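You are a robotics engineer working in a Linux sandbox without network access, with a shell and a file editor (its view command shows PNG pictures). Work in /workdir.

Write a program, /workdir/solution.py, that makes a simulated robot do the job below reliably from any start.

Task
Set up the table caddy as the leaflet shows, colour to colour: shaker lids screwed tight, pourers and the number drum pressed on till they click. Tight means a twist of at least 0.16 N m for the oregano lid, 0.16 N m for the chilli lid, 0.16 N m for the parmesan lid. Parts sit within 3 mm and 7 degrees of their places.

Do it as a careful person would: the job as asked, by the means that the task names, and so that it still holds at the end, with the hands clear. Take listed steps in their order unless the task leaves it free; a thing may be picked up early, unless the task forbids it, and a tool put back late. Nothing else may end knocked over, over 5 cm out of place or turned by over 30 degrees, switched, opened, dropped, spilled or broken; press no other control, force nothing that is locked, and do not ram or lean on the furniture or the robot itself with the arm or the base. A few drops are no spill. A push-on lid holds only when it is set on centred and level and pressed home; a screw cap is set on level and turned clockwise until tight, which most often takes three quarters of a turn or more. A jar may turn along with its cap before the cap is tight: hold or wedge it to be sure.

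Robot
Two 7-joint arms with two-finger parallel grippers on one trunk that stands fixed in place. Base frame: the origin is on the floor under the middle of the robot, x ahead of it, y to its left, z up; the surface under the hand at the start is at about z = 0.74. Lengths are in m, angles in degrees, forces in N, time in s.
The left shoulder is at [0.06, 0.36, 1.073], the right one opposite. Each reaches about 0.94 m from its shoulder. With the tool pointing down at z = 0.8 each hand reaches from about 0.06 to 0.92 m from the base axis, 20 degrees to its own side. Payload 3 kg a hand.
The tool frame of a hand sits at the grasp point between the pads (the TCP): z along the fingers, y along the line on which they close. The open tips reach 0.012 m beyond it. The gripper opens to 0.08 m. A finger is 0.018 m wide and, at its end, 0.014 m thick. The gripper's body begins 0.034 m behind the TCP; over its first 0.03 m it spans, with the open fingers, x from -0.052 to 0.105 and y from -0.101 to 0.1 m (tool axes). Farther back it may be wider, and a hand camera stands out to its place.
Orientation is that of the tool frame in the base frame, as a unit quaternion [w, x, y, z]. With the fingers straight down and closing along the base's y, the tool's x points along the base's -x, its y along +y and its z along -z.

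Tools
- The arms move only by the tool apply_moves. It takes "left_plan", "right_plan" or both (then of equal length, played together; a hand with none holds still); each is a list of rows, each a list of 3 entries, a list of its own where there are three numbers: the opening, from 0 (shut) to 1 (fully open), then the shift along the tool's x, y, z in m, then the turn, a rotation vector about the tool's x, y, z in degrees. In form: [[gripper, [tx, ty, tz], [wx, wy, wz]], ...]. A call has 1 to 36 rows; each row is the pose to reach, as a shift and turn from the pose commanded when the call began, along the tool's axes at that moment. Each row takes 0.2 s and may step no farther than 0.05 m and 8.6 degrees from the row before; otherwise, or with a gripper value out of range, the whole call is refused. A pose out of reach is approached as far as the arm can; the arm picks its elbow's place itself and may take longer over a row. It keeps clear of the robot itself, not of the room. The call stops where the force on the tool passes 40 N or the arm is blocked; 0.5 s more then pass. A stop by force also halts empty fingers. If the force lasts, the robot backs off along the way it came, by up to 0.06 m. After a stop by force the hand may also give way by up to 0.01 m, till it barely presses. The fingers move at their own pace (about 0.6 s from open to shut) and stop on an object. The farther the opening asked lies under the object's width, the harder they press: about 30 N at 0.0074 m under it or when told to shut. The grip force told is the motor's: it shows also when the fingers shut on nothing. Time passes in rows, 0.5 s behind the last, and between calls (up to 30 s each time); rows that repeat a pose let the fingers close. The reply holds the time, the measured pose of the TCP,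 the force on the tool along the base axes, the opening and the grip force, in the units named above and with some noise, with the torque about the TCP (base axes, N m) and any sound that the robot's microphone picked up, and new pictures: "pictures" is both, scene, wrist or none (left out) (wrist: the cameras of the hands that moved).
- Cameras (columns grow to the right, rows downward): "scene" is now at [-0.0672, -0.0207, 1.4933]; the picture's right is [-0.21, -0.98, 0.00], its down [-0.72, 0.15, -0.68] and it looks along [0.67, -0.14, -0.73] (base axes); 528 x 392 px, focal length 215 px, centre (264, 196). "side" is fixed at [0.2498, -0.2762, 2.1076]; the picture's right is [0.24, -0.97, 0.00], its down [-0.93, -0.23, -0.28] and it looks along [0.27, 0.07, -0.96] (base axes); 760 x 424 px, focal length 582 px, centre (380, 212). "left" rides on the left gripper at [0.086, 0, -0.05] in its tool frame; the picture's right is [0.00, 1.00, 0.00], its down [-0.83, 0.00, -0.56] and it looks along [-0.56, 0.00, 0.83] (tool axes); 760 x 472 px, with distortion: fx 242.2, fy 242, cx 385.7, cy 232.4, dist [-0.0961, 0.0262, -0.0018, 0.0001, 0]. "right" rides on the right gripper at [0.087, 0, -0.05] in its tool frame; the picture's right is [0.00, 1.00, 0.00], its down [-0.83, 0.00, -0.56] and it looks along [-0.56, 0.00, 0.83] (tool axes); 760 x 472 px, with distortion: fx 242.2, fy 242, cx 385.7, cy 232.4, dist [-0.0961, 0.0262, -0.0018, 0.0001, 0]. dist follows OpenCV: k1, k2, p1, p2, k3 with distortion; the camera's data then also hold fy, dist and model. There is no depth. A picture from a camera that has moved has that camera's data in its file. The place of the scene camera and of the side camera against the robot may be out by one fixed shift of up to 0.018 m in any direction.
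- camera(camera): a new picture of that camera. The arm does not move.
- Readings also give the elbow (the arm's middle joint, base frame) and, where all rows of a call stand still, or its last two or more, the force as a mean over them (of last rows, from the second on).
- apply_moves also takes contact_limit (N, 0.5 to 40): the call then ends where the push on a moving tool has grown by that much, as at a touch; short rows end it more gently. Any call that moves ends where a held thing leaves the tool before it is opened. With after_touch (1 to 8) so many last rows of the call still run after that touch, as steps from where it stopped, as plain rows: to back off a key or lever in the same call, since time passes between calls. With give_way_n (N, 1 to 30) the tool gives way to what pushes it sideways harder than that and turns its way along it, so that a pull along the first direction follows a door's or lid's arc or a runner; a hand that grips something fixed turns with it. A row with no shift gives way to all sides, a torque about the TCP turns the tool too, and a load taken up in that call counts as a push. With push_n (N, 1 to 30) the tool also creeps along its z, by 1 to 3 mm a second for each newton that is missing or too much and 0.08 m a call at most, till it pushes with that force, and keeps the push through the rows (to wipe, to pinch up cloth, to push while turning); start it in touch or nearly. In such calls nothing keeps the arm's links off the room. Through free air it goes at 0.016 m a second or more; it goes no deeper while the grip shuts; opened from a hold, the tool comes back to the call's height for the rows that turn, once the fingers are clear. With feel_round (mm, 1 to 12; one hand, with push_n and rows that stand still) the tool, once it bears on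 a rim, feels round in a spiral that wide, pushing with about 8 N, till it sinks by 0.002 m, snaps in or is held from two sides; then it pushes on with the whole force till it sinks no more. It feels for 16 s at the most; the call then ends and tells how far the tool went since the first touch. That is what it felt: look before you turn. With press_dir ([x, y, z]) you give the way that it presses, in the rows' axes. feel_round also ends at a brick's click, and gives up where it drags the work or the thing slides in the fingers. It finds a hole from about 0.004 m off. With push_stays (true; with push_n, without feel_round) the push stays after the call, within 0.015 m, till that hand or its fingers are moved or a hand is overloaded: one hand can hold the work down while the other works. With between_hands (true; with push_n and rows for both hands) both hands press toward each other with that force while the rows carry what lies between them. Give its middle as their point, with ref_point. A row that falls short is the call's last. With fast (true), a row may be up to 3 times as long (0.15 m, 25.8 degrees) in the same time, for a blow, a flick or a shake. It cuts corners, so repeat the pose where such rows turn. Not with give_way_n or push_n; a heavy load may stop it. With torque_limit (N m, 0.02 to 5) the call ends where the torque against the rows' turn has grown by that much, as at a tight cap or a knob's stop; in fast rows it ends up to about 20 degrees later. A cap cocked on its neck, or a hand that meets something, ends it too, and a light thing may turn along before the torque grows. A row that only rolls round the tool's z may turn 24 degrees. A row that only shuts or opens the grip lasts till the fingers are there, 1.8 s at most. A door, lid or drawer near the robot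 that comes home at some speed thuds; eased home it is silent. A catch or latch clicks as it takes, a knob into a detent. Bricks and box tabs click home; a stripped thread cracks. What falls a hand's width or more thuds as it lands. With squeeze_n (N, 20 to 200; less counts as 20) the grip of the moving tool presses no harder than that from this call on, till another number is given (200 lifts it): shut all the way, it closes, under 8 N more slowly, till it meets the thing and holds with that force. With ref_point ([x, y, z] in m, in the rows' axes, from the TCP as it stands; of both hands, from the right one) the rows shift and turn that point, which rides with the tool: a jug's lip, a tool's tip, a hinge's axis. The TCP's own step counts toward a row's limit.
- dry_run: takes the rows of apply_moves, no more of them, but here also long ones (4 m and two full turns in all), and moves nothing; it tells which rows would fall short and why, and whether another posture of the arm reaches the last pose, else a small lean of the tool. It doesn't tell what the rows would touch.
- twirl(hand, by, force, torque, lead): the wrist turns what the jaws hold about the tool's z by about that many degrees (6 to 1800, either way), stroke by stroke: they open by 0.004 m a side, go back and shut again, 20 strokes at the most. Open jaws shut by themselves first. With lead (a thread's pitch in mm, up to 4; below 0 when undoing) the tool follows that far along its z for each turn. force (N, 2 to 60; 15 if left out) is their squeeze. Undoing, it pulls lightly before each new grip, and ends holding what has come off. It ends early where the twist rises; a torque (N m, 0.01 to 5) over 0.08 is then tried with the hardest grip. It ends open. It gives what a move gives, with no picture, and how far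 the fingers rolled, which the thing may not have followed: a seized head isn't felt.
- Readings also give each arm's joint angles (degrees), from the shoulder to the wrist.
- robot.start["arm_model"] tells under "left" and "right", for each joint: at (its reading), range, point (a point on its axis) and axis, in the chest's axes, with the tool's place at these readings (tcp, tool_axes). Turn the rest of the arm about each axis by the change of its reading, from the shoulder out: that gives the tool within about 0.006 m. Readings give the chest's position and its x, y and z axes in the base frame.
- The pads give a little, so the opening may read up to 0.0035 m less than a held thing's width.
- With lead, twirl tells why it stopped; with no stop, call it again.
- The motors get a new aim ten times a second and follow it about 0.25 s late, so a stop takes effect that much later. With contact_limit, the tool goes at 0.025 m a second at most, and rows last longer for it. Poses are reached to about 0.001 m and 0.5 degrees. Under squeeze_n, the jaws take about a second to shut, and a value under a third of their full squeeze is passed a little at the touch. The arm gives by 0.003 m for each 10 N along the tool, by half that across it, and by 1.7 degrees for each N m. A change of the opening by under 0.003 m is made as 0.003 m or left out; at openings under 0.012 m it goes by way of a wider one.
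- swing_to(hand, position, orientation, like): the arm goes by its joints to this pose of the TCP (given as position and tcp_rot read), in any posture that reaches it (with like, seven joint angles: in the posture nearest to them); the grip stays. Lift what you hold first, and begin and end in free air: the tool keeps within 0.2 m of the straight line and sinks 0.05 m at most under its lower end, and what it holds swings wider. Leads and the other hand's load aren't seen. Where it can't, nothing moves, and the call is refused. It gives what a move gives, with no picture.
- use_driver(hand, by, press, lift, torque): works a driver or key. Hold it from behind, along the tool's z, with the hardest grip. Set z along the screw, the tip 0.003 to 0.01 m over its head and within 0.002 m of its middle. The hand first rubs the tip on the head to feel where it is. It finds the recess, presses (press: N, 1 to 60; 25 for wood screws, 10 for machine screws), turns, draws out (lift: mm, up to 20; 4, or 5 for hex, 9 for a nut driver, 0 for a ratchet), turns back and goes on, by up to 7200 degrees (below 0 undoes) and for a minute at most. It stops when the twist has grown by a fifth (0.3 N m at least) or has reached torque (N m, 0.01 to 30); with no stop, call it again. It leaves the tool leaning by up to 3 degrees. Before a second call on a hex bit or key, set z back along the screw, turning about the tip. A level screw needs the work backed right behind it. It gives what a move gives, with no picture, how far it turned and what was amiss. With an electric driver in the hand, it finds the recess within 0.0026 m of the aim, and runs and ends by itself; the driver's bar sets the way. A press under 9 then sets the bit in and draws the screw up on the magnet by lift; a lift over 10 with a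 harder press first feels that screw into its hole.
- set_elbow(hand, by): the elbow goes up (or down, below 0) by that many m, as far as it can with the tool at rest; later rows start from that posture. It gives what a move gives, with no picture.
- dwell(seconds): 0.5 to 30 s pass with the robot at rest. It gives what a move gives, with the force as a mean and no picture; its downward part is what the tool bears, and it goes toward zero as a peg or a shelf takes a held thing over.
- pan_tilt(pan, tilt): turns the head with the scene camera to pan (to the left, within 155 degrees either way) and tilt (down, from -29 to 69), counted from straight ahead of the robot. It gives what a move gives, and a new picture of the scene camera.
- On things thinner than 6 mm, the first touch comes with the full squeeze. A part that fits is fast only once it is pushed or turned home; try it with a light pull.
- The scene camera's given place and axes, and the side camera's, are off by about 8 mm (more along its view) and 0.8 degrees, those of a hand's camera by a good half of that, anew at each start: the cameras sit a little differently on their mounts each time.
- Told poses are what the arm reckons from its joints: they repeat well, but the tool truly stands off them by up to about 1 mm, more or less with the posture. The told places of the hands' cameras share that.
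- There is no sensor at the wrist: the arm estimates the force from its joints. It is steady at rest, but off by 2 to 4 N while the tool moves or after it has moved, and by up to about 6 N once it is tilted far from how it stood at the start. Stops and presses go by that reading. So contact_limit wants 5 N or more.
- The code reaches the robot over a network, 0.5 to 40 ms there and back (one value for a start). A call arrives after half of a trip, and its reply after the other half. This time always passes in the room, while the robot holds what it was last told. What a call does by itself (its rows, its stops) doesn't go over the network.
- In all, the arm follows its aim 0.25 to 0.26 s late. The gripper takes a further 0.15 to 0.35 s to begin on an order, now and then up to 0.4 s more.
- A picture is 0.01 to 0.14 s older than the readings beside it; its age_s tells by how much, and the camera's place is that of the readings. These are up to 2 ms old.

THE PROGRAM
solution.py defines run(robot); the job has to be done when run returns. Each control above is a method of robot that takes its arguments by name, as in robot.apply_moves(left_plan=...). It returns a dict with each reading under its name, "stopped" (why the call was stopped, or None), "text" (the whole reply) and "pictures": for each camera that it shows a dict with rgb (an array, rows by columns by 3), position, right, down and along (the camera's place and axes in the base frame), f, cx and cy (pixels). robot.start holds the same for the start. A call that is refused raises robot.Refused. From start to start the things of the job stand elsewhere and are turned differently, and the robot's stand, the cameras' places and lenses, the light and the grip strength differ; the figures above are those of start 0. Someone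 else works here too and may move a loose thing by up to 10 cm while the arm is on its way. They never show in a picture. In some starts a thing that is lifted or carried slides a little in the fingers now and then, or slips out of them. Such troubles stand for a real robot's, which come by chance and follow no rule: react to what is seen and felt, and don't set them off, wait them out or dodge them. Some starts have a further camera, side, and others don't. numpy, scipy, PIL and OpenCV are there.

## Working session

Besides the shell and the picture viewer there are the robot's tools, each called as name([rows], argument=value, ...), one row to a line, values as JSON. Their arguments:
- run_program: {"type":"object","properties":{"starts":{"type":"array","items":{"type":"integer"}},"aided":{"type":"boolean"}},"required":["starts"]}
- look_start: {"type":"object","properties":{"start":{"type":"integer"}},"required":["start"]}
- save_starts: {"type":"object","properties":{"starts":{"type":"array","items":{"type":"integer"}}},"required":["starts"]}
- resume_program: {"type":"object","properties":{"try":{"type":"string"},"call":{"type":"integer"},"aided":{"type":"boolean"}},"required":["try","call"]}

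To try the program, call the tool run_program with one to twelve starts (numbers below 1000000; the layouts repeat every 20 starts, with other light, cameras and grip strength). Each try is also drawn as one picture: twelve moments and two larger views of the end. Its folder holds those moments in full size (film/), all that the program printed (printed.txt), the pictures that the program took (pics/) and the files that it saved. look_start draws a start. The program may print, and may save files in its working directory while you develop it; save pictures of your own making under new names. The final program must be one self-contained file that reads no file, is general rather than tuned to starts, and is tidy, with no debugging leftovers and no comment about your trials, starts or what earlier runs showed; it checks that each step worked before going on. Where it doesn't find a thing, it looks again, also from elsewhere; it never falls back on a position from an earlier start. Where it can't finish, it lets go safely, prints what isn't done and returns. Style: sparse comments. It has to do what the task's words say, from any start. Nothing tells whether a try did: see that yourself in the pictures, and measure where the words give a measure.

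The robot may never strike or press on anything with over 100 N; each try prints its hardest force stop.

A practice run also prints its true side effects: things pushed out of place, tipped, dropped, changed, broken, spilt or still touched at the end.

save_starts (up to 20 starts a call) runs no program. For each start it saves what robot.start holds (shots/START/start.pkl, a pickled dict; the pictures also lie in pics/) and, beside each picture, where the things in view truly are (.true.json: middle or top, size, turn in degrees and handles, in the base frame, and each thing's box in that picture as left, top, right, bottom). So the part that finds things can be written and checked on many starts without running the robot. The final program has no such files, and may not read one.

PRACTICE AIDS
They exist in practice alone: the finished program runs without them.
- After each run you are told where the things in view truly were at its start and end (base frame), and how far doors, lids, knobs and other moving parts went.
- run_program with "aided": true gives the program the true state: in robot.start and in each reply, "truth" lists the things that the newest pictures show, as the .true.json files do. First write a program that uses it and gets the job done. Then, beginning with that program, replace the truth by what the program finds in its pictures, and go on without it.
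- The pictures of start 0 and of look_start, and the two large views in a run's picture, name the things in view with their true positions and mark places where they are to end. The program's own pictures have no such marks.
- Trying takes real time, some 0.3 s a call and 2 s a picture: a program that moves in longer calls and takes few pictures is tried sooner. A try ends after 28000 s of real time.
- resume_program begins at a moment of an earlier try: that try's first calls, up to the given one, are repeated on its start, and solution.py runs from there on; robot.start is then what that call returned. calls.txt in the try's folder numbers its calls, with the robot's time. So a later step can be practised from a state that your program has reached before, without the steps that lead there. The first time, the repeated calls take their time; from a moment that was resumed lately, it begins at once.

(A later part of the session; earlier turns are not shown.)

```bash
cd /workdir; cat src/p3*.py
```

```text
# ---------------------------------------------------------------- arms

HOME = np.radians([20, -10, 0, 125, 0, 65, 20])
FULL_OPENING = 0.08
GIVE = 0.00048  # how far the arm yields to each newton of a push
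Station = namedtuple("Station", "pose joints")


class Trouble(Exception):
    """A step didn't work."""


def angle_about(axes, start, end):
    across = (np.cross(start, end) * axes).sum(-1)
    return np.arctan2(across, (start * end).sum(-1) - (start * axes).sum(-1) * (end * axes).sum(-1))


def line(start, end, step=0.045, turn=8):
    """Rows that lead straight from one pose to another."""
    change = steps_of(inverse(start) @ end)
    count = int(max(1, np.ceil(max(np.linalg.norm(change[:3]) / step, np.linalg.norm(change[3:]) / turn))))
    rows = np.arange(1, count + 1)[:, None] / count * change
    return list(start @ frame(rows[:, :3], rows[:, 3:]))


class Chain:
    """The kinematics of one arm, for many postures at once; joint angles are in radians."""

    def __init__(self, start, side):
        model, chest = start["arm_model"][side], np.array(start["chest position"])
        self.zero, self.limits = np.radians(model["at"]), np.radians(model["range"])
        self.limits[3, 0] = np.radians(30)  # the elbow is straight here
        self.points, self.axes = model["point"] + chest, unit(np.array(model["axis"]))
        self.cross = np.array([np.cross(np.eye(3), axis) for axis in self.axes])
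        self.tcp = frame(model["tcp"] + chest, Rotation.from_matrix(np.array(model["tool_axes"]).T).as_rotvec(degrees=True))

    def forward(self, joints):
        """The poses of the TCP, and a point on each joint's axis with its direction."""
        pose = np.tile(np.eye(4), (len(joints), 1, 1))
        points, axes = [], []
        for point, axis, cross, angle in zip(self.points, self.axes, self.cross, (joints - self.zero).T[..., None, None]):
            points.append(pose[:, :3, :3] @ point + pose[:, :3, 3])
            axes.append(pose[:, :3, :3] @ axis)
            pose[:, :3, :3] = pose[:, :3, :3] @ (np.eye(3) + np.sin(angle) * cross + (1 - np.cos(angle)) * (cross @ cross))
            pose[:, :3, 3] = points[-1] - pose[:, :3, :3] @ point
        return pose @ self.tcp, np.stack(points, 1), np.stack(axes, 1)

    def links(self, joints):
        """Centres of balls that cover the arm from the shoulder to the flange."""
        pose, points, _ = self.forward(joints)
        stops = [points[:, 1], points[:, 3], points[:, 5], points[:, 6], pose[:, :3, 3] - 0.18 * pose[:, :3, 2]]
        return np.concatenate([np.linspace(a, b, count + 1, axis=1)[:, 1:]
                               for a, b, count in zip(stops, stops[1:], (4, 7, 2, 1))], 1)

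    def guess(self, poses):
        joints = np.tile(HOME, (len(poses), 1))
        now, points, axes = self.forward(joints)
        wrist = poses[:, :3, 3] - 0.2 * poses[:, :3, 2]
        joints[:, 0] += angle_about(axes[:, 0], now[:, :3, 3] - points[:, 0], wrist - points[:, 0])
        now, _, axes = self.forward(joints)
        middle = self.limits[6].mean()
        roll = joints[:, 6] + angle_about(axes[:, 6], now[:, :3, 1], poses[:, :3, 1])
        joints[:, 6] = middle + (roll - middle + np.pi) % (2 * np.pi) - np.pi
        return joints

    def solve(self, poses, joints=None, rounds=20):
        """The postures nearest to the given ones that reach the poses, and whether they do."""
        low, high = self.limits[:, 0] + 0.05, self.limits[:, 1] - 0.05
        joints = np.clip(self.guess(poses) if joints is None else joints, low, high)
        for _ in range(rounds):
            now, points, axes = self.forward(joints)
            twist = np.cross(now[:, :3, :3], poses[:, :3, :3], axis=1).sum(2)
            error = np.hstack([poses[:, :3, 3] - now[:, :3, 3], 0.15 * twist])
            if abs(error).max(initial=0) < 1e-4:
                break
            slopes = np.concatenate([np.cross(axes, now[:, None, :3, 3] - points), 0.3 * axes], 2)
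            for _ in range(2):
                normal = np.swapaxes(slopes, 1, 2) @ slopes + 2e-4 * np.eye(6)
                change = (slopes @ np.linalg.solve(normal, error[..., None]))[..., 0]
                slopes = slopes * ~((joints <= low) & (change < 0) | (joints >= high) & (change > 0))[..., None]
            joints = np.clip(joints + change / np.maximum(1, abs(change).max(1, keepdims=True) / 0.4), low, high)
        return joints, (abs(error).max(1) < 5e-4) & ((now[:, :3, :3] * poses[:, :3, :3]).sum((1, 2)) > 2)

    def strain(self, joints):
        """A cost that grows as joints near their limits."""
        margin = np.degrees(np.minimum(joints - self.limits[:, 0], self.limits[:, 1] - joints))
        return 2 * (ramp(margin, 30, 0) ** 2).sum(-1)


class Arm:
    """One arm, with the pose it was last sent to (aim) and the part it holds (load, at grasp in the tool frame)."""

    def __init__(self, robot, side):
        self.robot, self.side = robot, side
        self.sign = 1 if side == "left" else -1
        self.chain = Chain(robot.start, side)
        self.note(robot.start)
        self.aim, self.opening = self.pose, FULL_OPENING
        self.camera = Camera(robot.start["pictures"][side], self.pose)
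        self.load = self.grasp = self.seen = self.origin = None
        rest = frame((0.3, 0.48 * self.sign, 1.12)) @ tool(0, 0)
        self.rest = Station(rest, self.chain.solve(rest[None])[0][0])

    def note(self, reply):
        w, x, y, z = reply[self.side + "_tcp_rot"]
        self.pose = frame(reply[self.side + "_position"], Rotation.from_quat([x, y, z, w]).as_rotvec(degrees=True))
        self.joints = np.radians(reply[self.side + "_joint angles"])
        self.width = reply[self.side + "_gripper_width"]
        self.force = np.array(reply.get(self.side + "_mean force", reply[self.side + "_contact_force"]))
        self.text, self.stopped = reply.get("text", ""), reply.get("stopped")
        self.clicked = any("heard" in row and ("snap" in row or "click" in row) for row in self.text.splitlines())

    def follow(self, poses, opening=None, **options):
        """Plays the poses as rows. Tells whether it got through them."""
        self.opening = self.opening if opening is None else min(opening, FULL_OPENING)
        for first in range(0, len(poses), 36):
            batch = poses[first:first + 36]
            steps = [steps_of(inverse(self.aim) @ pose).round(6).tolist() for pose in batch]
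            rows = [[self.opening / FULL_OPENING, step[:3], step[3:]] for step in steps]
            self.note(self.robot.apply_moves(**{self.side + "_plan": rows}, **options))
            if self.stopped or "out of reach" in self.text:
                self.aim = self.pose
                return False
            self.aim = batch[-1]
        return True

    def move(self, pose, opening=None, step=0.045, hold=1, **options):
        """Moves straight to a pose in free air."""
        if not self.follow(line(self.aim, pose, step) + [pose] * hold, opening, **options):
            raise Trouble(f"the {self.side} arm was held up: {self.stopped}")
        slack = steps_of(inverse(pose) @ self.pose)
        if hold and (np.linalg.norm(slack[:3]) > 0.0012 or np.linalg.norm(slack[3:]) > 0.4):
            self.aim = self.pose

    def rise(self, height, **options):
        self.move(up(height + max(0, self.pose[2, 3] - self.aim[2, 3])) @ self.aim, **options)

    def push(self, poses, force):
        """Plays the poses while pushing down, which leaves the aim under the hand."""
        if self.follow(poses, push_n=force, press_dir=(-self.aim[2, :3]).tolist()):
            self.aim = up(self.pose[2, 3] - GIVE * self.force[2] - self.aim[2, 3]) @ self.aim

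    def rub(self, start, end, force):
        """Presses the fingertips on at start, takes them to end and lifts them off. Gives the pose they got to."""
        above, near, end = up(0.012) @ start, up(0.003) @ start, up(0.003) @ end
        self.follow(line(self.aim, above, turn=24) + [above, above, near], fast=True)
        self.push([self.aim] * 6 + line(self.aim, end, 0.002) + [end], force)
        reached = self.pose
        self.follow(line(self.aim, reached, 0.004))  # slackens the arm, so that it can't spring sideways
        self.rise(0.014)
        return reached

    def set_fingers(self, opening):
        self.follow([self.aim], opening)

    def holds_load(self):
        return self.load is not None and self.width > 0.004

    def swing(self, station, splits=3):
        """Goes by the joints to a station; a swing that is refused is tried in halves."""
        x, y, z, w = Rotation.from_matrix(station.pose[:3, :3]).as_quat()
        try:
            self.note(self.robot.swing_to(hand=self.side, position=station.pose[:3, 3].tolist(),
                                          orientation=[w, x, y, z], like=np.degrees(station.joints).tolist()))
        except self.robot.Refused as refusal:
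            if not splits:
                raise Trouble(f"the {self.side} arm can't go there: {refusal}") from None
            joints = (self.joints + station.joints) / 2
            self.swing(Station(self.chain.forward(joints[None])[0][0], joints), splits - 1)
            self.swing(station, splits - 1)
            return
        self.aim = self.pose if self.stopped else station.pose
        if self.stopped:
            raise Trouble(f"the {self.side} arm was held up: {self.stopped}")

    def look(self):
        picture = self.robot.camera(camera=self.side)["pictures"][self.side]
        return View(self.camera, picture, self.pose[:3, 3], self.width)


# ---------------------------------------------------------------- planning

Plan = namedtuple("Plan", "cost arm start end")
PICK_PLAY, RELEASE_PLAY, TIP_OPENING = 0.014, 0.005, 0.029
IN_THE_WAY, RELAY_COST = 25, 4
FLOORS = (0.17, 0.2, 0.24, 0.14, 0.29, 0.11, 0.08, 0.05)  # heights to pass over the table at, the safest first


def hand_points(opening):
    return np.vstack([HAND, *finger_pieces(opening, 0.007)]).astype(np.float32)


def least_cost(holds):
    return min(costs.min() for costs, _, _ in holds.values())


class Planner:
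    """Chooses grips, postures and routes that keep clear of the known bodies."""

    def __init__(self, arms, bodies):
        self.arms, self.bodies = arms, bodies

    def gaps(self, points, skip=(), far=0.03):
        """For each body that comes within far of them, its distance to each set of points."""
        points = points.astype(np.float32)
        low, high = points.min((0, 1)) - far, points.max((0, 1)) + far
        gaps = {}
        for body in self.bodies.values():
            if body.pose is not None and body not in skip:
                corners = carry(body.pose, body.corners)
                least, most = corners.min(0), corners.max(0)
                if (least < high).all() and (most > low).all():
                    near = points[..., 2] < most[2] + far
                    for k in (0, 1):
                        near &= abs(points[..., k] - (least[k] + most[k]) / 2) < (most[k] - least[k]) / 2 + far
                    gap = np.full(near.shape, far, np.float32)
                    gap[near] = body.gap(points[near])
                    gaps[body] = gap.min(1)
        return gaps

    def least_gap(self, points, skip=(), far=0.03):
        return np.min([np.full(len(points), far), *self.gaps(points, skip, far).values()], 0)

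    def crowding(self, poses, opening, part):
        """A cost that grows as the hand nears things other than the part; endless where it hits a fixed one."""
        points = carry(poses.astype(np.float32), hand_points(opening))
        hand, fingers = points[:, :len(HAND)], points[:, len(HAND):]
        base = self.bodies.get(part.base) if part and part.base != "table caddy" else None
        gaps, finger_gaps = self.gaps(hand, [part]), self.gaps(fingers, [part, base])
        headroom = hand[..., 2].min(1) - TABLE
        costs = np.where((headroom < 0.003) | (fingers[..., 2].min(1) < TABLE), np.inf, 4 * ramp(headroom, 0.012, 0) ** 3)
        for body in {**gaps, **finger_gaps}:
            gap = np.minimum(gaps.get(body, 1), 1.5 * finger_gaps.get(body, 1) + 0.002)
            loose = isinstance(body, Part) and not body.placed
            costs += np.where(gap > 0.002 + 0.002 * loose, 5 * ramp(gap, 0.02, 0) ** 3, IN_THE_WAY if loose else np.inf)
        return costs

    def in_the_way(self, pose, opening, part):
        gaps = self.gaps(carry(pose[None], hand_points(opening)), [part])
        return [body for body, gap in gaps.items() if gap[0] < 0.001 and isinstance(body, Part) and not body.placed]

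    def arm_gap(self, arm, joints):
        """The room that the arm's links leave to the things, the table's sides and the other arm at rest."""
        links = arm.chain.links(joints)
        other = next(one for one in self.arms if one is not arm)
        theirs = np.vstack([other.chain.links(other.rest.joints[None])[0], carry(other.rest.pose, HAND[::25])])
        apart = np.linalg.norm(links[:, :, None] - theirs, axis=-1).min((1, 2)) - 0.17
        return np.min([self.least_gap(links, [arm.load], 0.12) - 0.06, links[..., 2].min(1) - TABLE - 0.07,
                       0.72 - abs(links[..., 1]).max(1), apart], 0)

    def postures(self, arm, poses, costs):
        """Adds the cost of reaching each pose from above to its cost, and gives the postures."""
        costs, joints = costs.copy(), np.zeros((len(poses), 7))
        wrists = poses[:, :3, 3] - 0.2 * poses[:, :3, 2]
        open_ = np.isfinite(costs) & (np.linalg.norm(wrists - arm.chain.points[1], axis=1) < 0.83)
        costs[~open_] = np.inf
        if open_.any():
            joints[open_], reached = arm.chain.solve(poses[open_])
            raised, lifted = arm.chain.solve(up(0.1) @ poses[open_], joints[open_], 8)
            gap = np.minimum(self.arm_gap(arm, joints[open_]), self.arm_gap(arm, raised))
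            effort = np.maximum(arm.chain.strain(joints[open_]), arm.chain.strain(raised)) + 3 * ramp(gap, 0.04, 0) ** 2
            costs[open_] += np.where(reached & lifted & (gap > 0), effort, np.inf)
        return costs, joints

    def holds(self, part, pose, play, grips=None):
        """All ways to have a hand on the part at this pose: for each arm, arrays by grip and by turn of the part."""
        turns = spin(np.arange(0, 360, 360 / (part.turns or 36)))
        poses = pose @ turns @ (part.grips if grips is None else grips)[:, None]
        flat = poses.reshape(-1, 4, 4)
        level = (abs(flat[:, 2, 1]) < 0.08) & (flat[:, 2, 2] < 0.1)
        costs = np.full(len(flat), np.inf)
        if level.any():
            costs[level] = self.crowding(flat[level], part.width + play, part)
        result = {}
        for arm in self.arms:
            cost, joints = self.postures(arm, flat, costs)
            result[arm] = cost.reshape(poses.shape[:2]), poses, joints.reshape(*poses.shape[:2], 7)
        return result

    def pair(self, part, starts, ends):
        """The plans that take the part from one set of holds to another with one grip, best first."""
        plans = []
        for arm, (grip, grip_cost) in product(self.arms, enumerate(part.grip_costs)):
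            (cost_a, poses_a, joints_a), (cost_b, poses_b, joints_b) = ([item[grip] for item in end[arm]] for end in (starts, ends))
            travel = np.linalg.norm(joints_a[:, None] - joints_b, axis=2) + 0.3 * np.linalg.norm(joints_a - arm.joints, axis=1)[:, None]
            total = grip_cost + cost_a[:, None] + cost_b + 0.3 * travel
            i, j = np.unravel_index(total.argmin(), total.shape)
            if np.isfinite(total[i, j]):
                plans.append(Plan(total[i, j], arm, Station(poses_a[i], joints_a[i]), Station(poses_b[j], joints_b[j])))
        return sorted(plans, key=lambda plan: plan.cost)

    def free_poses(self, part, table, lying, shun=None):
        """Resting poses at roomy spots of the table, the handiest first."""
        spots = plane(TABLE + 0.008, (0.55, 0), (0.22, 0.5))[::4, ::4].reshape(-1, 3)
        spots = spots[[inside(table, spot) > 0.03 + lying * part.height / 2 for spot in spots]]
        room = self.least_gap(spots[:, None], [part], 0.13) - (part.height * 0.6 if lying else part.radius)
        costs = np.linalg.norm(spots - part.centre(), axis=1) + np.hypot(spots[:, 0] - 0.52, spots[:, 1] / 2) - 6 * room
        costs[room < 0.025] = np.inf
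        if shun is not None:
            costs[np.linalg.norm(spots[:, None, :2] - shun[:, :2], axis=2).min(1) < 0.15] = np.inf
        for _ in range(4):
            spot = spots[costs.argmin()]
            if np.isfinite(costs.min()):
                for heading in np.arange(0, 360, 45) if lying or part.turns else [0]:
                    yield frame(spot * (1, 1, 0), (0, 0, heading)) @ part.stance(lying)
            costs[np.linalg.norm(spots - spot, axis=1) < 0.15] = np.inf

    def routable(self, part, plans):
        """The first plan along which the part can be reached and carried."""
        for plan in plans[:12]:
            if (self.route(plan.arm, Station(plan.arm.pose, plan.arm.joints), plan.start)
                    and self.route(plan.arm, plan.start, plan.end, part, inverse(plan.start.pose) @ part.pose)):
                return plan
        return None

    def transfer(self, part, goal, table):
        """The next move of a part, and whether it ends at the goal or at a spot where it is to be gripped anew."""
        starts, ends = self.holds(part, part.pose, PICK_PLAY), self.holds(part, goal, RELEASE_PLAY)
        direct = self.routable(part, self.pair(part, starts, ends))
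        floor = least_cost(starts) + least_cost(ends) + RELAY_COST
        if np.isfinite(floor) and (not direct or not part.relayed and direct.cost > floor + 2):
            relays = []
            for lying in {part.lying, False}:
                for pose in self.free_poses(part, table, lying):
                    middles = self.holds(part, pose, PICK_PLAY)
                    first, second = self.pair(part, starts, middles), self.pair(part, middles, ends)
                    relays += [plan._replace(cost=plan.cost + second[0].cost + RELAY_COST) for plan in first[:2] if second]
            relay = self.routable(part, sorted(relays, key=lambda plan: plan.cost))
            if relay and (not direct or relay.cost < direct.cost):
                return relay, False
        if not direct:
            raise Trouble("no way to take it to its place")
        return direct, True

    def aside(self, part, table, shun):
        """A move that takes a part away from the points to be shunned."""
        starts = self.holds(part, part.pose, PICK_PLAY)
        plans = [plan for pose in self.free_poses(part, table, tilt_of(part.pose) > 45, shun)
                 for plan in self.pair(part, starts, self.holds(part, pose, PICK_PLAY))[:2]]
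        plan = self.routable(part, sorted(plans, key=lambda plan: plan.cost))
        if not plan or plan.cost > IN_THE_WAY:
            raise Trouble(f"the {part.name} is in the way")
        return plan

    def stroke(self, lid):
        """The best clockwise stroke with both fingertips on top of the lid, as a plan, and its angle."""
        best, angle = Plan(np.inf, None, None, None), 0
        headings = np.arange(0, -360, -5)
        for lean in (-40, -30, -20, -10, 0, 10, 20, 30, 38):
            poses = up(lid.height + tip_depth(lean)) @ frame(lid.pose[:3, 3]) @ tool(headings, lean)
            crowding = self.crowding(up(-0.004) @ poses, TIP_OPENING, lid)
            for arm in self.arms:
                costs, joints = self.postures(arm, poses, crowding)
                jumps = abs(np.roll(joints, -1, 0) - joints).max(1) > 0.35
                for first, count in product(np.flatnonzero(costs < IN_THE_WAY), range(2, 21)):
                    span = (first + np.arange(count + 1)) % len(headings)
                    cost = costs[span].max() + 80 / count + 0.5 * np.linalg.norm(joints[first] - arm.joints)
                    if cost < best.cost and not jumps[span[:-1]].any():
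                        best, angle = Plan(cost, arm, *(Station(poses[k], joints[k]) for k in span[[0, -1]])), 5 * count
        return best, angle

    def rehearse(self, pose):
        """Sets the caddy up in thought at this pose, giving the scene before each step and the part of that step."""
        bodies = {body.name: body for body in (Caddy(), self.bodies["leaflet"], *make_parts().values())}
        bodies["table caddy"].pose = pose
        for part in map(bodies.get, ORDER):
            yield Planner(self.arms, bodies), part
            part.pose, part.placed = bodies[part.base].pose @ part.seat, True

    def shortest_stroke(self, pose):
        """The angle of the shortest stroke that a lid would allow with the caddy at this pose."""
        return min(trial.stroke(part)[1] for trial, part in list(self.rehearse(pose)) if part.kind == "lid")

    def hemmed_in(self, pose):
        """The loose parts that the filled caddy at this pose would keep the hands from."""
        hemmed = []
        for trial, double in self.rehearse(pose):
            part = self.bodies[double.name]
            if part.pose is not None and least_cost(trial.holds(double, part.pose, PICK_PLAY)) > 10:
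                if np.isfinite(least_cost(self.holds(part, part.pose, PICK_PLAY))):
                    hemmed.append(part)
        return hemmed

    def caddy_move(self):
        """A short pull at the caddy's rim that makes room for turning the lids; None if it would gain little."""
        caddy = self.bodies["table caddy"]
        now = self.shortest_stroke(caddy.pose)
        if now >= 35:
            return None
        grips = frame(RIM) @ tool(*np.array(list(product((0, 180), (-20, 0, 20)))).T)
        plans = []
        for turn in (0, -12, 12, -24, 24):
            goal = frame((-0.044, 0, 0)) @ caddy.pose @ spin(turn)
            gain = min(self.shortest_stroke(goal), 45) - now
            ends = [pose @ grips for pose in (caddy.pose, goal)]
            for arm in self.arms if gain > 5 else []:
                (cost_a, joints_a), (cost_b, joints_b) = (
                    self.postures(arm, poses, self.crowding(poses, RIM_WIDTH + PICK_PLAY, caddy)) for poses in ends)
                costs = cost_a + cost_b + 2 * abs(joints_a - joints_b).max(1) + abs(turn) / 8 - gain
                plans += [Plan(costs[k], arm, Station(ends[0][k], joints_a[k]), Station(ends[1][k], joints_b[k]))
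                          for k in np.flatnonzero(np.isfinite(costs))]
        return min(plans, key=lambda plan: plan.cost, default=None)

    def outline_of(self, arm, load, grasp):
        """Points on the hand and on what it holds, in the tool frame."""
        points = [HAND[::3], *finger_pieces(max(arm.width, load.width if load else 0), 0.012)]
        return np.vstack(points + [carry(grasp, load.skin)] if load else points)

    def passable(self, arm, start, end, load, grasp, slack):
        """Whether the swing from one posture to another keeps clear and keeps the load as upright as it is."""
        joints = np.linspace(start, end, 1 + int(np.ceil(abs(end - start).max() / 0.06)))
        poses = arm.chain.forward(joints)[0]
        path = poses[:, :3, 3]
        if np.linalg.norm(path - np.linspace(path[0], path[-1], len(path)), axis=1).max() > 0.17:
            return False
        if path[:, 2].min() < min(path[0, 2], path[-1, 2]) - 0.04:
            return False
        if load:
            tilts = tilt_of(poses @ grasp)
            if tilts.max() > max(tilts[0], tilts[-1]) + 15:
                return False
        points = carry(poses, self.outline_of(arm, load, grasp))
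        gap = min(self.least_gap(points, [load]).min(), points[..., 2].min() - TABLE)
        return gap > slack and self.arm_gap(arm, joints).min() > 0

    def bridge(self, arm, start, end, load, grasp, slack, splits):
        """Stations for the swings from one station to another, or None."""
        if self.passable(arm, start.joints, end.joints, load, grasp, slack):
            return [end]
        if not splits:
            return None
        joints = (start.joints + end.joints)[None] / 2
        pose = arm.chain.forward(joints)[0][0]
        if load and max(tilt_of(start.pose @ grasp), tilt_of(end.pose @ grasp)) < 30:
            axis = (pose @ grasp)[:3, 2]
            pose[:3, :3] = Rotation.align_vectors([(0, 0, 1)], [axis])[0].as_matrix() @ pose[:3, :3]
        pose[:3, 3] = (start.pose[:3, 3] + end.pose[:3, 3]) / 2 + (-0.03, 0, 0.03)
        joints, reached = arm.chain.solve(pose[None], joints)
        middle = Station(pose, joints[0])
        first = reached[0] and self.bridge(arm, start, middle, load, grasp, slack, splits - 1)
        second = first and self.bridge(arm, middle, end, load, grasp, slack, splits - 1)
        return second and first + second or None

    def route(self, arm, start, end, load=None, grasp=None, above=0.06):
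        """A lift straight up from start, then the stations up to one at least so far above end; or None."""
        ends = np.array([start.pose, end.pose])
        lowest = carry(ends, self.outline_of(arm, load, grasp))[..., 2].min(1) - TABLE
        for slack, splits, floor in product((0.02, 0.007), range(3), FLOORS):
            lifts = np.maximum(floor - lowest, (0, above))
            poses = up(lifts) @ ends
            joints, reached = arm.chain.solve(poses, np.array([start.joints, end.joints]))
            if reached.all() and all(self.passable(arm, one, one, load, grasp, slack) for one in joints):
                stations = self.bridge(arm, *map(Station, poses, joints), load, grasp, slack, splits)
                if stations:
                    return lifts[0], stations
        return None
```

```bash
cd /workdir; cat src/p2*.py
```

```text
# ---------------------------------------------------------------- vision

GRID, EDGE_WEIGHT = 0.005, 0.15
TABLE_COLOUR = np.array([0.87, 1, 1.11])
HUES = {"red": (2, 12, 0.3), "wood": (28, 11, 0.25), "yellow": (50, 9, 0.35),
        "green": (135, 35, 0.18), "blue": (219, 14, 0.33), "purple": (292, 28, 0.25),
        "olive": (80, 22, 0.04), "rust": (11, 11, 0.12), "cream": (51, 11, 0.06)}
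TINTS = [*HUES, "white", "table", "filled", "light"]


def classify(rgb, balance):
    """How well each colour fits each tint, from 0 to 1."""
    even = (rgb * balance + 4).astype(np.float32)
    hue, colourful, _ = np.moveaxis(cv2.cvtColor(even.reshape(1, -1, 3), cv2.COLOR_RGB2HSV).reshape(even.shape), -1, 0)
    fit = {name: ramp(abs((hue - middle + 180) % 360 - 180), width * 1.3, width * 0.7) * ramp(colourful, least, least + 0.15)
           for name, (middle, width, least) in HUES.items()}
    cool = np.log(even[..., 2] / even[..., 0])
    level = ramp(abs(np.log(even[..., 1] ** 2 / even[..., 0] / even[..., 2]) - 0.03), 0.2, 0.1)
    burnt = ramp(rgb.max(-1), 244, 252) * ramp(colourful, 0.35, 0.25)
    table = ramp(cool, 0.09, 0.19) * ramp(cool, 0.5, 0.4) * level
    white = ramp(cool, 0.19, 0.09) * ramp(cool, -0.4, -0.25) * level
    fit["table"] = np.maximum(table, 0.6 * burnt)
    fit["white"] = white * (1 - burnt) + np.minimum(white + 0.1, 0.5) * burnt
    fit["filled"] = (1 - table) * (1 - 0.5 * burnt)
    fit["light"] = np.log(even[..., 0]) / np.log(300)
    return np.stack([fit[name] for name in TINTS])


class Camera:
    """A wrist camera: its lens, its mount on the hand and its colour cast."""

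    def __init__(self, picture, hand):
        self.focal = np.array([picture["f"], picture.get("fy", picture["f"])], np.float32)
        self.middle = np.array([picture["cx"], picture["cy"]], np.float32)
        self.bend = np.array(picture.get("dist", np.zeros(5)), np.float32)
        self.mount = inverse(hand) @ self.told(picture)
        self.told_mount = self.mount.copy()
        self.balance = self.palette = None

    @staticmethod
    def told(picture):
        axes = Rotation.from_matrix(np.array([picture["right"], picture["down"], picture["along"]]).T)
        return frame(picture["position"], axes.as_rotvec(degrees=True))

    def pixels(self, local):
        depth = np.maximum(local[..., 2], 0.1 * abs(local[..., :2]).max(-1) + 1e-6)
        x, y = local[..., 0] / depth, local[..., 1] / depth
        k1, k2, p1, p2, k3 = self.bend
        r = np.minimum(x * x + y * y, 6)
        gain = 1 + r * (k1 + r * (k2 + r * k3))
        bent = [x * gain + 2 * p1 * x * y + p2 * (r + 2 * x * x), y * gain + p1 * (r + 2 * y * y) + 2 * p2 * x * y]
        return np.stack(bent, -1) * self.focal + self.middle

    def balance_on_table(self, views):
        grid = np.stack(np.meshgrid(np.arange(0.45, 0.8, 0.005), np.arange(-0.45, 0.4, 0.005), [TABLE]), -1)
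        colours = []
        for view in views:
            row, column, inside = view.lookup(grid.reshape(-1, 3))
            colours.append(view.rgb[row[inside], column[inside]])
        colours = np.vstack(colours).astype(float)
        colours = colours[(colours.max(1) < 245) & (colours[:, 1] > 60) & (colours[:, 2] > 0.9 * colours[:, 0])]
        self.balance = TABLE_COLOUR / np.median(colours / colours[:, 1:2], 0)
        cube = np.stack(np.meshgrid(*[np.arange(64) * 4 + 1.5] * 3, indexing="ij"), -1).reshape(-1, 3)
        self.palette = (255 * classify(cube, self.balance)).astype(np.uint8)


class View:
    """One wrist picture, with the pose and the opening of the hand that took it."""

    def __init__(self, camera, picture, position, opening):
        self.camera, self.opening, self.rgb = camera, opening, np.ascontiguousarray(picture["rgb"])
        self.hand = camera.told(picture) @ inverse(camera.told_mount)
        self.hand[:3, 3] = position
        coarse = (cv2.GaussianBlur(self.rgb, (3, 3), 0.7) >> 2).astype(np.int32)
        self.shades = coarse[..., 0] << 12 | coarse[..., 1] << 6 | coarse[..., 2]
        self.clear = np.ones(self.shades.shape, np.uint8)
        self.hide([])

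    @property
    def pose(self):
        return self.hand @ self.camera.mount

    def project(self, points):
        return self.camera.pixels(carry(inverse(self.pose).astype(points.dtype), points))

    def lookup(self, points):
        """Row and column of each point, and whether it is in plain sight."""
        pixels = np.rint(self.project(points)).astype(np.int32)
        row, column = (np.clip(pixels[..., 1 - k], 0, self.shades.shape[k] - 1) for k in (0, 1))
        return row, column, (row == pixels[..., 1]) & (column == pixels[..., 0]) & (self.clear[row, column] > 0)

    def tint(self, points, tints):
        row, column, seen = self.lookup(points)
        return self.camera.palette[tints, self.shades[row, column]] / np.float32(255), seen

    def hide(self, bodies):
        """Masks out the hand and the given bodies."""
        self.clear[:] = 0
        self.clear[4:-4, 4:-4] = 1
        front = PALM[0][PALM[0][:, 2] > -0.035]
        fingers = finger_pieces(self.opening, 0.01)
        pieces = fingers + [np.vstack([part, part * (1, 1, 2)]) for part in (front[abs(front[:, 1] - y) < 0.03] for y in np.arange(-0.08, 0.09, 0.04))]
        outlines = [self.project(carry(self.hand, piece)) for piece in pieces]
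        for body in bodies:
            local = carry(inverse(self.pose) @ body.pose, body.corners)
            if local[:, 2].max() > 0.02:
                outlines.append(self.camera.pixels(local[local[:, 2] > 0]))
        for outline in outlines:
            hull = cv2.convexHull(np.rint(outline).astype(np.int32))
            cv2.fillConvexPoly(self.clear, hull, 0)
            cv2.polylines(self.clear, [hull], True, 0, 5)


class Matcher:
    """Rates poses of a body by how well the pictures show its tints there."""

    def __init__(self, body, views, rest=None):
        marks = body.marks() + ([body.surround(rest)] if rest is not None else [])
        self.body, self.views = body, views
        self.tints = np.concatenate([[TINTS.index(tint)] * len(points) for tint, points, _ in marks])
        self.points, self.normals = (np.vstack([mark[k] for mark in marks]).astype(np.float32) for k in (1, 2))
        groups = (self.tints[:, None] == np.unique(self.tints)).astype(np.float32)
        self.groups = groups / groups.sum(0)

    def rate(self, poses):
        """Scores from 0 to 1."""
        poses = poses.astype(np.float32)
        points = carry(poses, self.points)
        normals = self.normals @ np.swapaxes(poses[:, :3, :3], 1, 2)
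        agree = shown = 0
        for view in self.views:
            ray = view.pose[:3, 3].astype(np.float32) - points
            distance = np.sqrt((ray * ray).sum(-1))
            value, seen = view.tint(points, self.tints)
            weight = seen * np.maximum((ray * normals).sum(-1) / distance - 0.1, 0) * np.minimum(0.3 / distance, 1.5) ** 2
            agree, shown = agree + (weight * value) @ self.groups, shown + weight @ self.groups
        fits = (agree + 0.4 * 0.015) / (shown + 0.015)
        return np.exp(np.log(fits + 0.01).mean(1))

    def search(self, pose, shifts, turn, heading=0, rounds=4, count=200):
        """Cross-entropy search over shifts along and across a heading, and over turns about the vertical."""
        pivot = frame(carry(pose, self.body.heart)[0], (0, 0, heading))
        middle, spread = np.zeros(6), np.array([*shifts, 0, 0, 0, turn])
        for _ in range(rounds):
            tries = np.vstack([middle, middle + spread * RANDOM.standard_normal((count, 6))])
            poses = pivot @ frame(tries[:, :3], tries[:, 3:]) @ inverse(pivot) @ pose
            scores = self.rate(poses)
            best = np.argsort(-scores)[:count // 12]
            middle, spread = tries[best[0]], 0.2 * spread + 0.7 * tries[best].std(0)
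        return poses[best[0]]

    def settle(self, pose):
        """Fits a resting pose to the edges. The score then counts both tints and edges."""
        turning = 4 if self.body.turns or tilt_of(pose) > 45 else 0
        pivot = frame(carry(pose, self.body.heart)[0])
        fit = align(self.body, pose, self.views, (0.004, 0.004, 0, 0, 0, turning), pivot, reaches=(6, 3))
        return np.sqrt(self.rate(fit.pose[None])[0] * (fit.close + 2) / (fit.traced + 10)), fit.pose


def plane(height, centre=(0.65, -0.05), reach=(0.5, 0.75)):
    xs, ys = (np.arange(c - r, c + r, GRID) for c, r in zip(centre, reach))
    return np.stack(np.meshgrid(xs, ys, [height], indexing="ij"), -1)[:, :, 0].astype(np.float32)


def evidence(views, grid, tint):
    """How strongly the views agree on the tint at each point of the grid."""
    agree = shown = 0
    for view in views:
        value, seen = view.tint(grid, TINTS.index(tint))
        weight = seen / ((grid - view.pose[:3, 3]) ** 2).sum(-1)
        agree, shown = agree + weight * value, shown + weight
    return agree / (shown + 2)


def table_top(views):
    """The outline of the table top."""
    grid = plane(TABLE)
    bare = (gaussian_filter(evidence(views, grid, "table"), 2) > 0.5).astype(np.uint8)
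    _, labels, stats, _ = cv2.connectedComponentsWithStats(bare)
    return cv2.convexHull(grid[labels == 1 + stats[1:, cv2.CC_STAT_AREA].argmax()][:, :2].copy())


def inside(outline, spot):
    return cv2.pointPolygonTest(outline, (float(spot[0]), float(spot[1])), True)


def find(body, views, others, lying, table, **area):
    """The score of the best pose of the body at rest on the table, and that pose."""
    for view in views:
        view.hide(others)
    rest = body.stance(lying)
    grid = plane(carry(rest, body.heart)[0, 2], **area)
    on_top = np.zeros(grid.shape[:2], np.uint8)
    cv2.fillConvexPoly(on_top, np.rint((table[:, 0, ::-1] - grid[0, 0, 1::-1]) / GRID).astype(np.int32), 1)
    strength = gaussian_filter(on_top * evidence(views, grid, body.key.side), max(2, body.radius / 0.01))
    peaks = np.argwhere((strength == maximum_filter(strength, 7)) & (strength > 0.05))
    spots = [grid[i, j] * (1, 1, 0) for i, j in sorted(peaks, key=lambda peak: -strength[tuple(peak)])]
    spots = [spot for spot in spots if all(other.gap(spot + (0, 0, TABLE + 0.008))[0] > 0.005 for other in others)]
    headings = np.arange(0, 180 if body.turns == 2 else 360, 10) if lying or body.turns else np.zeros(1)
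    spread = np.array([body.height / 4, 0.005, 0] if lying else [max(0.012, body.radius / 4)] * 2 + [0])
    found = 0, None
    for spot in spots[:8]:
        near = sorted(views, key=lambda view: np.linalg.norm(view.pose[:3, 3] - spot - (0, 0, TABLE))
                      + 0.2 * (not view.lookup(spot[None] + (0, 0, TABLE + 0.03))[2][0]))[:6]
        matcher = Matcher(body, near, rest)
        shifts = spread * RANDOM.standard_normal((len(headings), 400 // len(headings) + 20, 3))
        poses = frame(spot) @ spin(headings)[:, None] @ frame(shifts) @ rest
        scores = matcher.rate(poses.reshape(-1, 4, 4)).reshape(poses.shape[:2])
        best = scores.max(1)
        tops = np.flatnonzero(best == maximum_filter(best, 9, mode="wrap"))
        for k in sorted(tops, key=lambda k: -best[k])[:3]:
            if best[k] > max(0.25, 0.6 * found[0]):
                start, turn = poses[k, scores[k].argmax()], 5 * (len(headings) > 1)
                score, pose = matcher.settle(matcher.search(start, 0.7 * spread[:2], turn, headings[k], count=120))
                if score > found[0] and inside(table, pose[:2, 3]) > 0:
                    found = score, pose
    return found


def trace(body, pose, view, reach):
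    """Finds the body's outline within reach pixels: model points, edge pixels and edge normals."""
    pieces = list(body.outline(carry(inverse(pose), view.pose[:3, 3])[0]))
    tints = np.concatenate([np.full(len(piece[1]), TINTS.index(piece[0])) for piece in pieces])
    points, tangents, outward = (np.vstack([piece[k] for piece in pieces]) for k in (1, 2, 3))
    pixels, ahead, beyond = (view.project(carry(pose, points + 1e-4 * way)) for way in (0, tangents, outward))
    along = unit(ahead - pixels)
    across = along[:, ::-1] * (1, -1)
    across *= np.sign(((beyond - pixels) * across).sum(1))[:, None]
    seen = view.lookup(carry(pose, points))[2]
    if not seen.any():
        return points[seen], pixels[seen], across[seen], 0
    tints, points, pixels, along, across = (item[seen] for item in (tints, points, pixels, along, across))

    offsets = np.arange(-reach - 4, reach + 4.1, 0.5)
    line = pixels[:, None] + offsets[:, None] * across[:, None]
    colours = sum(cv2.remap(view.rgb, (line + k * along[:, None]).astype(np.float32), None, cv2.INTER_LINEAR,
                            borderMode=cv2.BORDER_REPLICATE).astype(np.float32) for k in (-1, 0, 1)) / 3
    index = np.arange(len(points))
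    fall = -gaussian_filter1d(classify(colours, view.camera.balance)[tints, index], 2, axis=1, order=1)
    fall /= np.where(tints == TINTS.index("light"), 0.002, 0.05)[:, None]
    rough = (np.minimum(fall, 3 + fall / 10) * (1 - 0.4 * (offsets / (reach + 4)) ** 2))[:, 8:-8].argmax(1) + 8

    # The colour change itself places the edge more exactly than the tint does.
    change = colours[index, rough + 5] - colours[index, rough - 5]
    slope = gaussian_filter1d((colours * unit(change)[:, None]).sum(2), 1.6, axis=1, order=1)
    window = rough[:, None] + np.arange(-4, 5)
    peak = window[index, slope[index[:, None], window].argmax(1)]
    left, top, right = (slope[index, peak + k] for k in (-1, 0, 1))
    offset = offsets[peak] + 0.25 * (left - right) / np.minimum(left - 2 * top + right, -1e-6)
    good = (fall[index, rough] > 1) & (top >= np.maximum(left, right)) & (top > 1) & (abs(offset) < reach)
    return points[good], (pixels + offset[:, None] * across)[good], across[good], len(points)


Fit = namedtuple("Fit", "pose traced close share")


def align(body, pose, views, sigma, pivot=None, reaches=(6, 3, 2), mount=None):
    """Fits a pose to the edges in the views. sigma: how far it may be off, along and about pivot's axes.

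    With mount, the same six figures for the camera's place on the hand, which is then corrected too.
    """
    pivot = frame(pose[:3, 3]) if pivot is None else pivot
    camera, first_mount = views[0].camera, views[0].camera.mount
    sigma = np.r_[sigma, np.zeros(6) if mount is None else mount]
    free = np.flatnonzero(sigma)

    def placed(state):
        step = np.zeros(12)
        step[free] = state * sigma[free]
        if mount is not None:
            camera.mount = first_mount @ frame(step[6:9], step[9:])
        return pivot @ frame(step[:3], step[3:6]) @ inverse(pivot) @ pose

    def misses(state):
        now = placed(state)
        return np.concatenate([((view.project(carry(now, points)) - pixels) * across).sum(1)
                               for view, (points, pixels, across, _) in zip(views, edges)])

    state = np.zeros(len(free))
    for reach in reaches:
        now = placed(state)
        edges = [trace(body, now, view, reach) for view in views]
        miss = misses(state)
        slopes = np.stack([(misses(state + 1e-3 * way) - miss) / 1e-3 for way in np.eye(len(free))], 1)
        step = np.zeros(len(free))
        for scale in np.geomspace(reach, max(0.4, reach / 6), 6):
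            weight = EDGE_WEIGHT / (1 + ((miss + slopes @ step) / scale) ** 2) ** 2
            normal = slopes.T @ (weight[:, None] * slopes) + np.eye(len(free))
            step = -np.linalg.solve(normal, slopes.T @ (weight * miss) + state)
        state = state + step
    close = int((abs(misses(state)) < 1).sum())
    traced = sum(edge[3] for edge in edges)
    return Fit(placed(state), traced, close, close / max(1, traced))
```

```bash
cd /workdir; sed -n 1,300p src/p4.py
```

```text
# ---------------------------------------------------------------- the scene

LOAD_SIGMA = (0.004, 0.0006, 0.004, 0, 5, 0)
SURE, LIKELY = 0.5, 0.36


class Scene:
    """Where everything is, kept up to date from the wrist pictures."""

    def __init__(self):
        self.parts, self.caddy, self.leaflet = make_parts(), Caddy(), Leaflet()
        self.bodies = {body.name: body for body in (self.caddy, self.leaflet, *self.parts.values())}
        self.table = None

    def others(self, body):
        return [other for other in self.bodies.values() if other is not body and other.pose is not None]

    def seek(self, body, views, **area):
        """The score of the best resting pose of a body in the views, and that pose."""
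        return max((find(body, views, self.others(body), lying, self.table, **area) for lying in body.stances),
                   key=lambda item: item[0])

    def find_parts(self, views):
        """Finds the plainest parts first, since each find rules out look-alikes of the rest."""
        scores = {}
        for least in (0.65, SURE, LIKELY):
            for part in self.parts.values():
                if part.pose is None:
                    scores[part], pose = self.seek(part, views)
                    part.pose = pose if scores[part] > least else None
        return scores

    def goal(self, part):
        return self.bodies[part.base].pose @ part.seat

    def shift(self, body, pose):
        """Moves a body along with all that sits on it."""
        for part in self.parts.values():
            if part.placed and part.base == body.name:
                self.shift(part, pose @ inverse(body.pose) @ part.pose)
        body.pose = pose

    def mask(self, body, views):
        """Hides whatever may stand in front of the body. Gives the share of it that stays in sight."""
        corners = carry(body.pose, body.key.corners())
        for view in views:
            eye = view.pose[:3, 3]
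            reach = np.linalg.norm(body.centre() - eye) + body.radius
            view.hide([other for other in self.others(body)
                       if np.linalg.norm(other.centre() - eye) < reach and not (body.placed and other.name == body.base)
                       and carry(other.pose, other.corners)[:, 2].max() > corners[:, 2].min() + 0.004])
        return max(view.lookup(corners)[2].mean() for view in views)

    def measure(self, body, views, sigma, **options):
        self.mask(body, views)
        return align(body, body.pose, views, sigma, **options)

    def confirm(self, part, views, least_sight=0.4):
        """Checks a loose part's place, and finds it nearby if it has been moved. False if it is gone."""
        if self.mask(part, views) < least_sight:
            return True
        found = Matcher(part, views, part.stance(tilt_of(part.pose) > 45)).settle(part.pose)
        if found[0] < SURE:
            other = self.seek(part, views, centre=part.centre()[:2], reach=(0.15, 0.15))
            found = other if other[0] > max(found[0] + 0.1, LIKELY + 0.05) else found
        if found[0] > LIKELY - 0.04:
            part.pose = found[1]
        return part.pose is found[1]

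    def confirm_around(self, part, views):
        """Checks the places of the loose parts near this one."""
        for other in self.others(part):
            if isinstance(other, Part) and not other.placed and np.linalg.norm(other.centre() - part.centre()) < 0.25:
                self.confirm(other, views, 0.8)

    def track_caddy(self, views):
        """Follows small moves of the caddy."""
        fit = self.measure(self.caddy, views, (0.001, 0.001, 0.0005, 0, 0, 0.3))
        if fit.traced > 40 and fit.share < 0.85:
            wide = self.measure(self.caddy, views, (0.008, 0.008, 0.0005, 0, 0, 3), reaches=(16, 10, 6, 3, 2))
            if wide.share > 0.7 and wide.close > 1.1 * fit.close + 10:
                fit = wide
        if fit.share > 0.5:
            fit.pose[2, 3] = np.clip(fit.pose[2, 3], TABLE - 0.001, TABLE + 0.001)
            self.shift(self.caddy, fit.pose)
        elif fit.traced > 100 and fit.share < 0.35:
            raise Trouble("the caddy isn't where it was")

    def track_base(self, part, views):
        self.track_caddy(views)
        base = self.bodies[part.base]
        if base is not self.caddy:
            sigma = (0.0002, 0.0002, 0, 0.5, 0.5, 0) if base.kind == "post" else (0.0005, 0.0005, 0, 0, 0, 0)
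            fit = self.measure(base, views, sigma, reaches=(4, 2))
            if fit.share > 0.4:
                base.pose = fit.pose

    def load_in_view(self, arm, view, guess, reaches):
        """Where the view shows the held part, in the tool frame."""
        arm.load.pose = view.hand @ guess
        fit = self.measure(arm.load, [view], LOAD_SIGMA, pivot=view.hand, reaches=reaches)
        return fit._replace(pose=inverse(view.hand) @ fit.pose)

    def track_load(self, arm, view):
        """Follows a slide of the held part by comparing the view with the one from when it was gripped."""
        part = arm.load
        fit = self.load_in_view(arm, view, arm.seen.pose, (3, 2))
        if fit.share < 0.8 * arm.seen.share:
            wide = self.load_in_view(arm, view, arm.seen.pose, (16, 10, 6, 3, 2))
            if wide.share > fit.share + 0.2:
                fit = wide
        grasp = fit.pose @ inverse(arm.seen.pose) @ arm.grasp
        moved = np.linalg.norm(carry(grasp, part.corners) - carry(arm.grasp, part.corners), axis=1).max()
        if moved > 0.0015 and fit.share > 0.7 * arm.seen.share:
            arm.grasp, arm.seen = grasp, fit
        part.pose = view.hand @ arm.grasp


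# ---------------------------------------------------------------- the job

THREAD_TURN, THREAD_DEPTH, LAST_STROKE = 540, 0.0045, 45


class Outdated(Trouble):
    """Things aren't where they were when the move was planned."""


def probes(spacing):
    """Offsets on a hexagonal grid, the likeliest first; the cameras judge x less well than y."""
    grid = np.array([(i + j / 2, j * 0.866, 0) for i in range(-5, 6) for j in range(-3, 4)])
    return spacing * grid[np.argsort(np.hypot(grid[:, 0] + 0.01, 1.4 * grid[:, 1]))][:19]


class Job:
    def __init__(self, robot):
        self.robot = robot
        self.arms = [Arm(robot, "right"), Arm(robot, "left")]
        self.scene = Scene()
        self.planner = Planner(self.arms, self.scene.bodies)
        self.done = set()

    # Getting about

    def travel(self, arm, end, above=0.06):
        """Takes the hand over the things to a pose straight above end."""
        for other in self.arms if end is not arm.rest else []:
            if other is not arm:
                self.park(other)
        route = self.planner.route(arm, Station(arm.pose, arm.joints), end, arm.load, arm.grasp, above)
        if not route:
            raise Trouble("no clear route")
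        lift, stations = route
        if lift > 0.003:
            arm.rise(lift, hold=0)
        for station in stations:
            if arm.load and not arm.holds_load():
                raise Trouble("it slipped")
            arm.swing(station)

    def park(self, arm):
        if np.linalg.norm(arm.pose[:3, 3] - arm.rest.pose[:3, 3]) > 0.04:
            self.travel(arm, arm.rest, 0)

    def look_from(self, arm, poses):
        """A list with the view from the easiest of these poses; empty if none can be reached."""
        costs, joints = self.planner.postures(arm, poses, self.planner.crowding(poses, arm.opening, None))
        for k in np.argsort(costs + 0.2 * np.linalg.norm(joints - arm.joints, axis=1))[:3]:
            station = Station(poses[k], joints[k])
            if costs[k] < IN_THE_WAY and self.planner.route(arm, Station(arm.pose, arm.joints), station, above=0):
                self.travel(arm, station, 0)
                return [arm.look()]
        return []

    def look_at(self, arm, spot, headings, lean, distance):
        focus = carry(arm.camera.mount, np.array([[0, 0, distance]]))[0]
        return self.look_from(arm, frame(spot) @ tool(headings, lean) @ frame(-focus))

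    def look_down_on(self, spot, headings=np.arange(-90, 91, 30)):
        for arm in sorted(self.arms, key=lambda arm: -arm.sign * spot[1]):
            views = self.look_at(arm, spot, headings, 0, 0.33)
            if views:
                return views
        return []

    # Finding things

    def survey(self):
        """Finds the caddy, calibrates each wrist camera on it, and then finds the parts."""
        scene, caddy, views = self.scene, self.scene.caddy, []
        self.arms[1].swing(self.arms[1].rest)
        for arm in self.arms:
            side, wide, close = arm.sign, [], []
            for x, y, z, heading, lean in ((0.4, 0.3, 1.05, 0, 0), (0.58, 0.08, 1.08, 0, -10), (0.66, 0.38, 1.06, -60, 0)):
                wide += self.look_from(arm, frame([(x, y * side, z)]) @ tool(heading * side, lean))
            arm.camera.balance_on_table(wide)
            views += wide
            scene.table = table_top(views)
            if caddy.pose is None:
                self.find_caddy(views)
            self.find_leaflet(views)
            for heading, lean, distance in ((-30, -15, 0.27), (-100, -10, 0.28), (40, 0, 0.29), (-30, 15, 0.34)):
                close += self.look_at(arm, caddy.centre(), np.array([0, -12, 12]) + heading * side, lean, distance)
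            fit = align(caddy, caddy.pose, close, (0.01, 0.01, 0.001, 0, 0, 3), reaches=(14, 10, 6, 3, 2),
                        mount=(0.006,) * 3 + (0.6,) * 3)
            caddy.pose = up(TABLE - fit.pose[2, 3]) @ fit.pose
            views += close
        self.find_leaflet(views)
        scene.find_parts(views)
        for part in scene.parts.values():
            if part.pose is None:
                self.hunt(part)

    def find_caddy(self, views):
        """Finds the caddy, with whatever sits in it, in these views or else in further ones."""
        scene, caddy = self.scene, self.scene.caddy
        loose = [body for body in scene.others(caddy) if not body.placed]
        for spot in ((0.6, 0, TABLE), (0.6, -0.2, TABLE), (0.6, 0.2, TABLE), None):
            pose = find(caddy, views, loose, False, scene.table)[1]
            if pose is not None:
                last = pose if caddy.pose is None else caddy.pose
                caddy.pose = last
                scene.shift(caddy, pose)
                fit = scene.measure(caddy, views, (0.01, 0.01, 0, 0, 0, 3), reaches=(14, 10, 6, 3))
                scene.shift(caddy, fit.pose if fit.share > 0.3 else last)
                if fit.share > 0.3:
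                    return
            if spot:
                views = views + self.look_from(self.arms[0], frame([np.add(spot, (0, 0, 0.33))]) @ tool(0, -10))
        raise Trouble("the caddy can't be found")

    def check_caddy(self):
        """Looks at the caddy from above and makes sure of its place."""
        views = self.look_down_on(self.scene.caddy.centre())
        try:
            self.scene.track_caddy(views)
        except Trouble:
            self.find_caddy(views)
            self.scene.track_caddy(self.look_down_on(self.scene.caddy.centre()))
        return views

    def find_leaflet(self, views):
        leaflet, caddy = self.scene.leaflet, self.scene.caddy
        for view in views:
            view.hide([caddy])
        behind = frame(caddy.pose[:3, 3] + (0.33, 0, 0), (0, 0, -90))
        leaflet.pose = Matcher(leaflet, views, leaflet.stance(False)).search(behind, (0.1, 0.1), 12, rounds=7)

    def hunt(self, part):
        """Looks for a part from one place after another, beginning where it was last thought to be."""
        spots = [(x, y, TABLE) for x in (0.42, 0.68) for y in (-0.42, -0.15, 0.1, 0.35)]
        if part.pose is not None:
            last = np.r_[part.centre()[:2], TABLE]
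            spots = [last] + sorted(spots, key=lambda spot: np.linalg.norm(spot - last))
        part.pose, views, best = None, [], (LIKELY, None)
        for spot in spots:
            views = views[-2:] + self.look_down_on(spot + RANDOM.uniform(-0.03, 0.03, 3) * (1, 1, 0))
            if views:
                best = max(best, self.scene.seek(part, views), key=lambda item: item[0])
            if best[0] > SURE:
                break
        part.pose = best[1]

    # Handling

    def pick(self, part, plan):
        arm, scene = plan.arm, self.scene
        planned, grip = part.pose, inverse(part.pose) @ plan.start.pose
        lying = tilt_of(planned) > 45
        opening = part.width + PICK_PLAY
        clear = carry(planned, part.key.corners() if lying else part.corners)[:, 2].max() + 0.02 - plan.start.pose[2, 3]
        self.travel(arm, plan.start, clear + 0.05)
        views = []
        for low in (False, True):
            if low:
                arm.set_fingers(opening)
                arm.move(up(clear) @ part.pose @ grip)
            views.append(arm.look())
            if not scene.confirm(part, views[-1:]):
                self.hunt(part)
                raise Outdated()
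            scene.confirm_around(part, views[-1:])
            moved = np.linalg.norm(carry(part.pose, part.corners) - carry(planned, part.corners), axis=1).max()
            if moved > 0.03 or self.planner.in_the_way(part.pose @ grip, opening, part):
                raise Outdated()
        sigma = (0.002, 0.002, 0.0005, 0, 0, 2 * (lying or part.turns > 0))
        fit = scene.measure(part, views, sigma, pivot=frame(part.centre()), reaches=(4, 2))
        part.pose = fit.pose if fit.share > 0.35 else part.pose
        part.pose = up(planned[2, 3] - part.pose[2, 3]) @ part.pose
        target = part.pose @ grip
        if np.linalg.norm((target - arm.aim)[:2, 3]) > 0.003:
            arm.move(up(clear) @ target, hold=0)
        arm.move(target, step=0.005, contact_limit=12)
        arm.set_fingers(0)
        arm.move(arm.aim)
        if abs(arm.width - part.width) > 0.005:
            arm.set_fingers(opening)
            raise Trouble("the fingers didn't close on it")
        arm.origin = plan.start._replace(pose=target), part.pose
```

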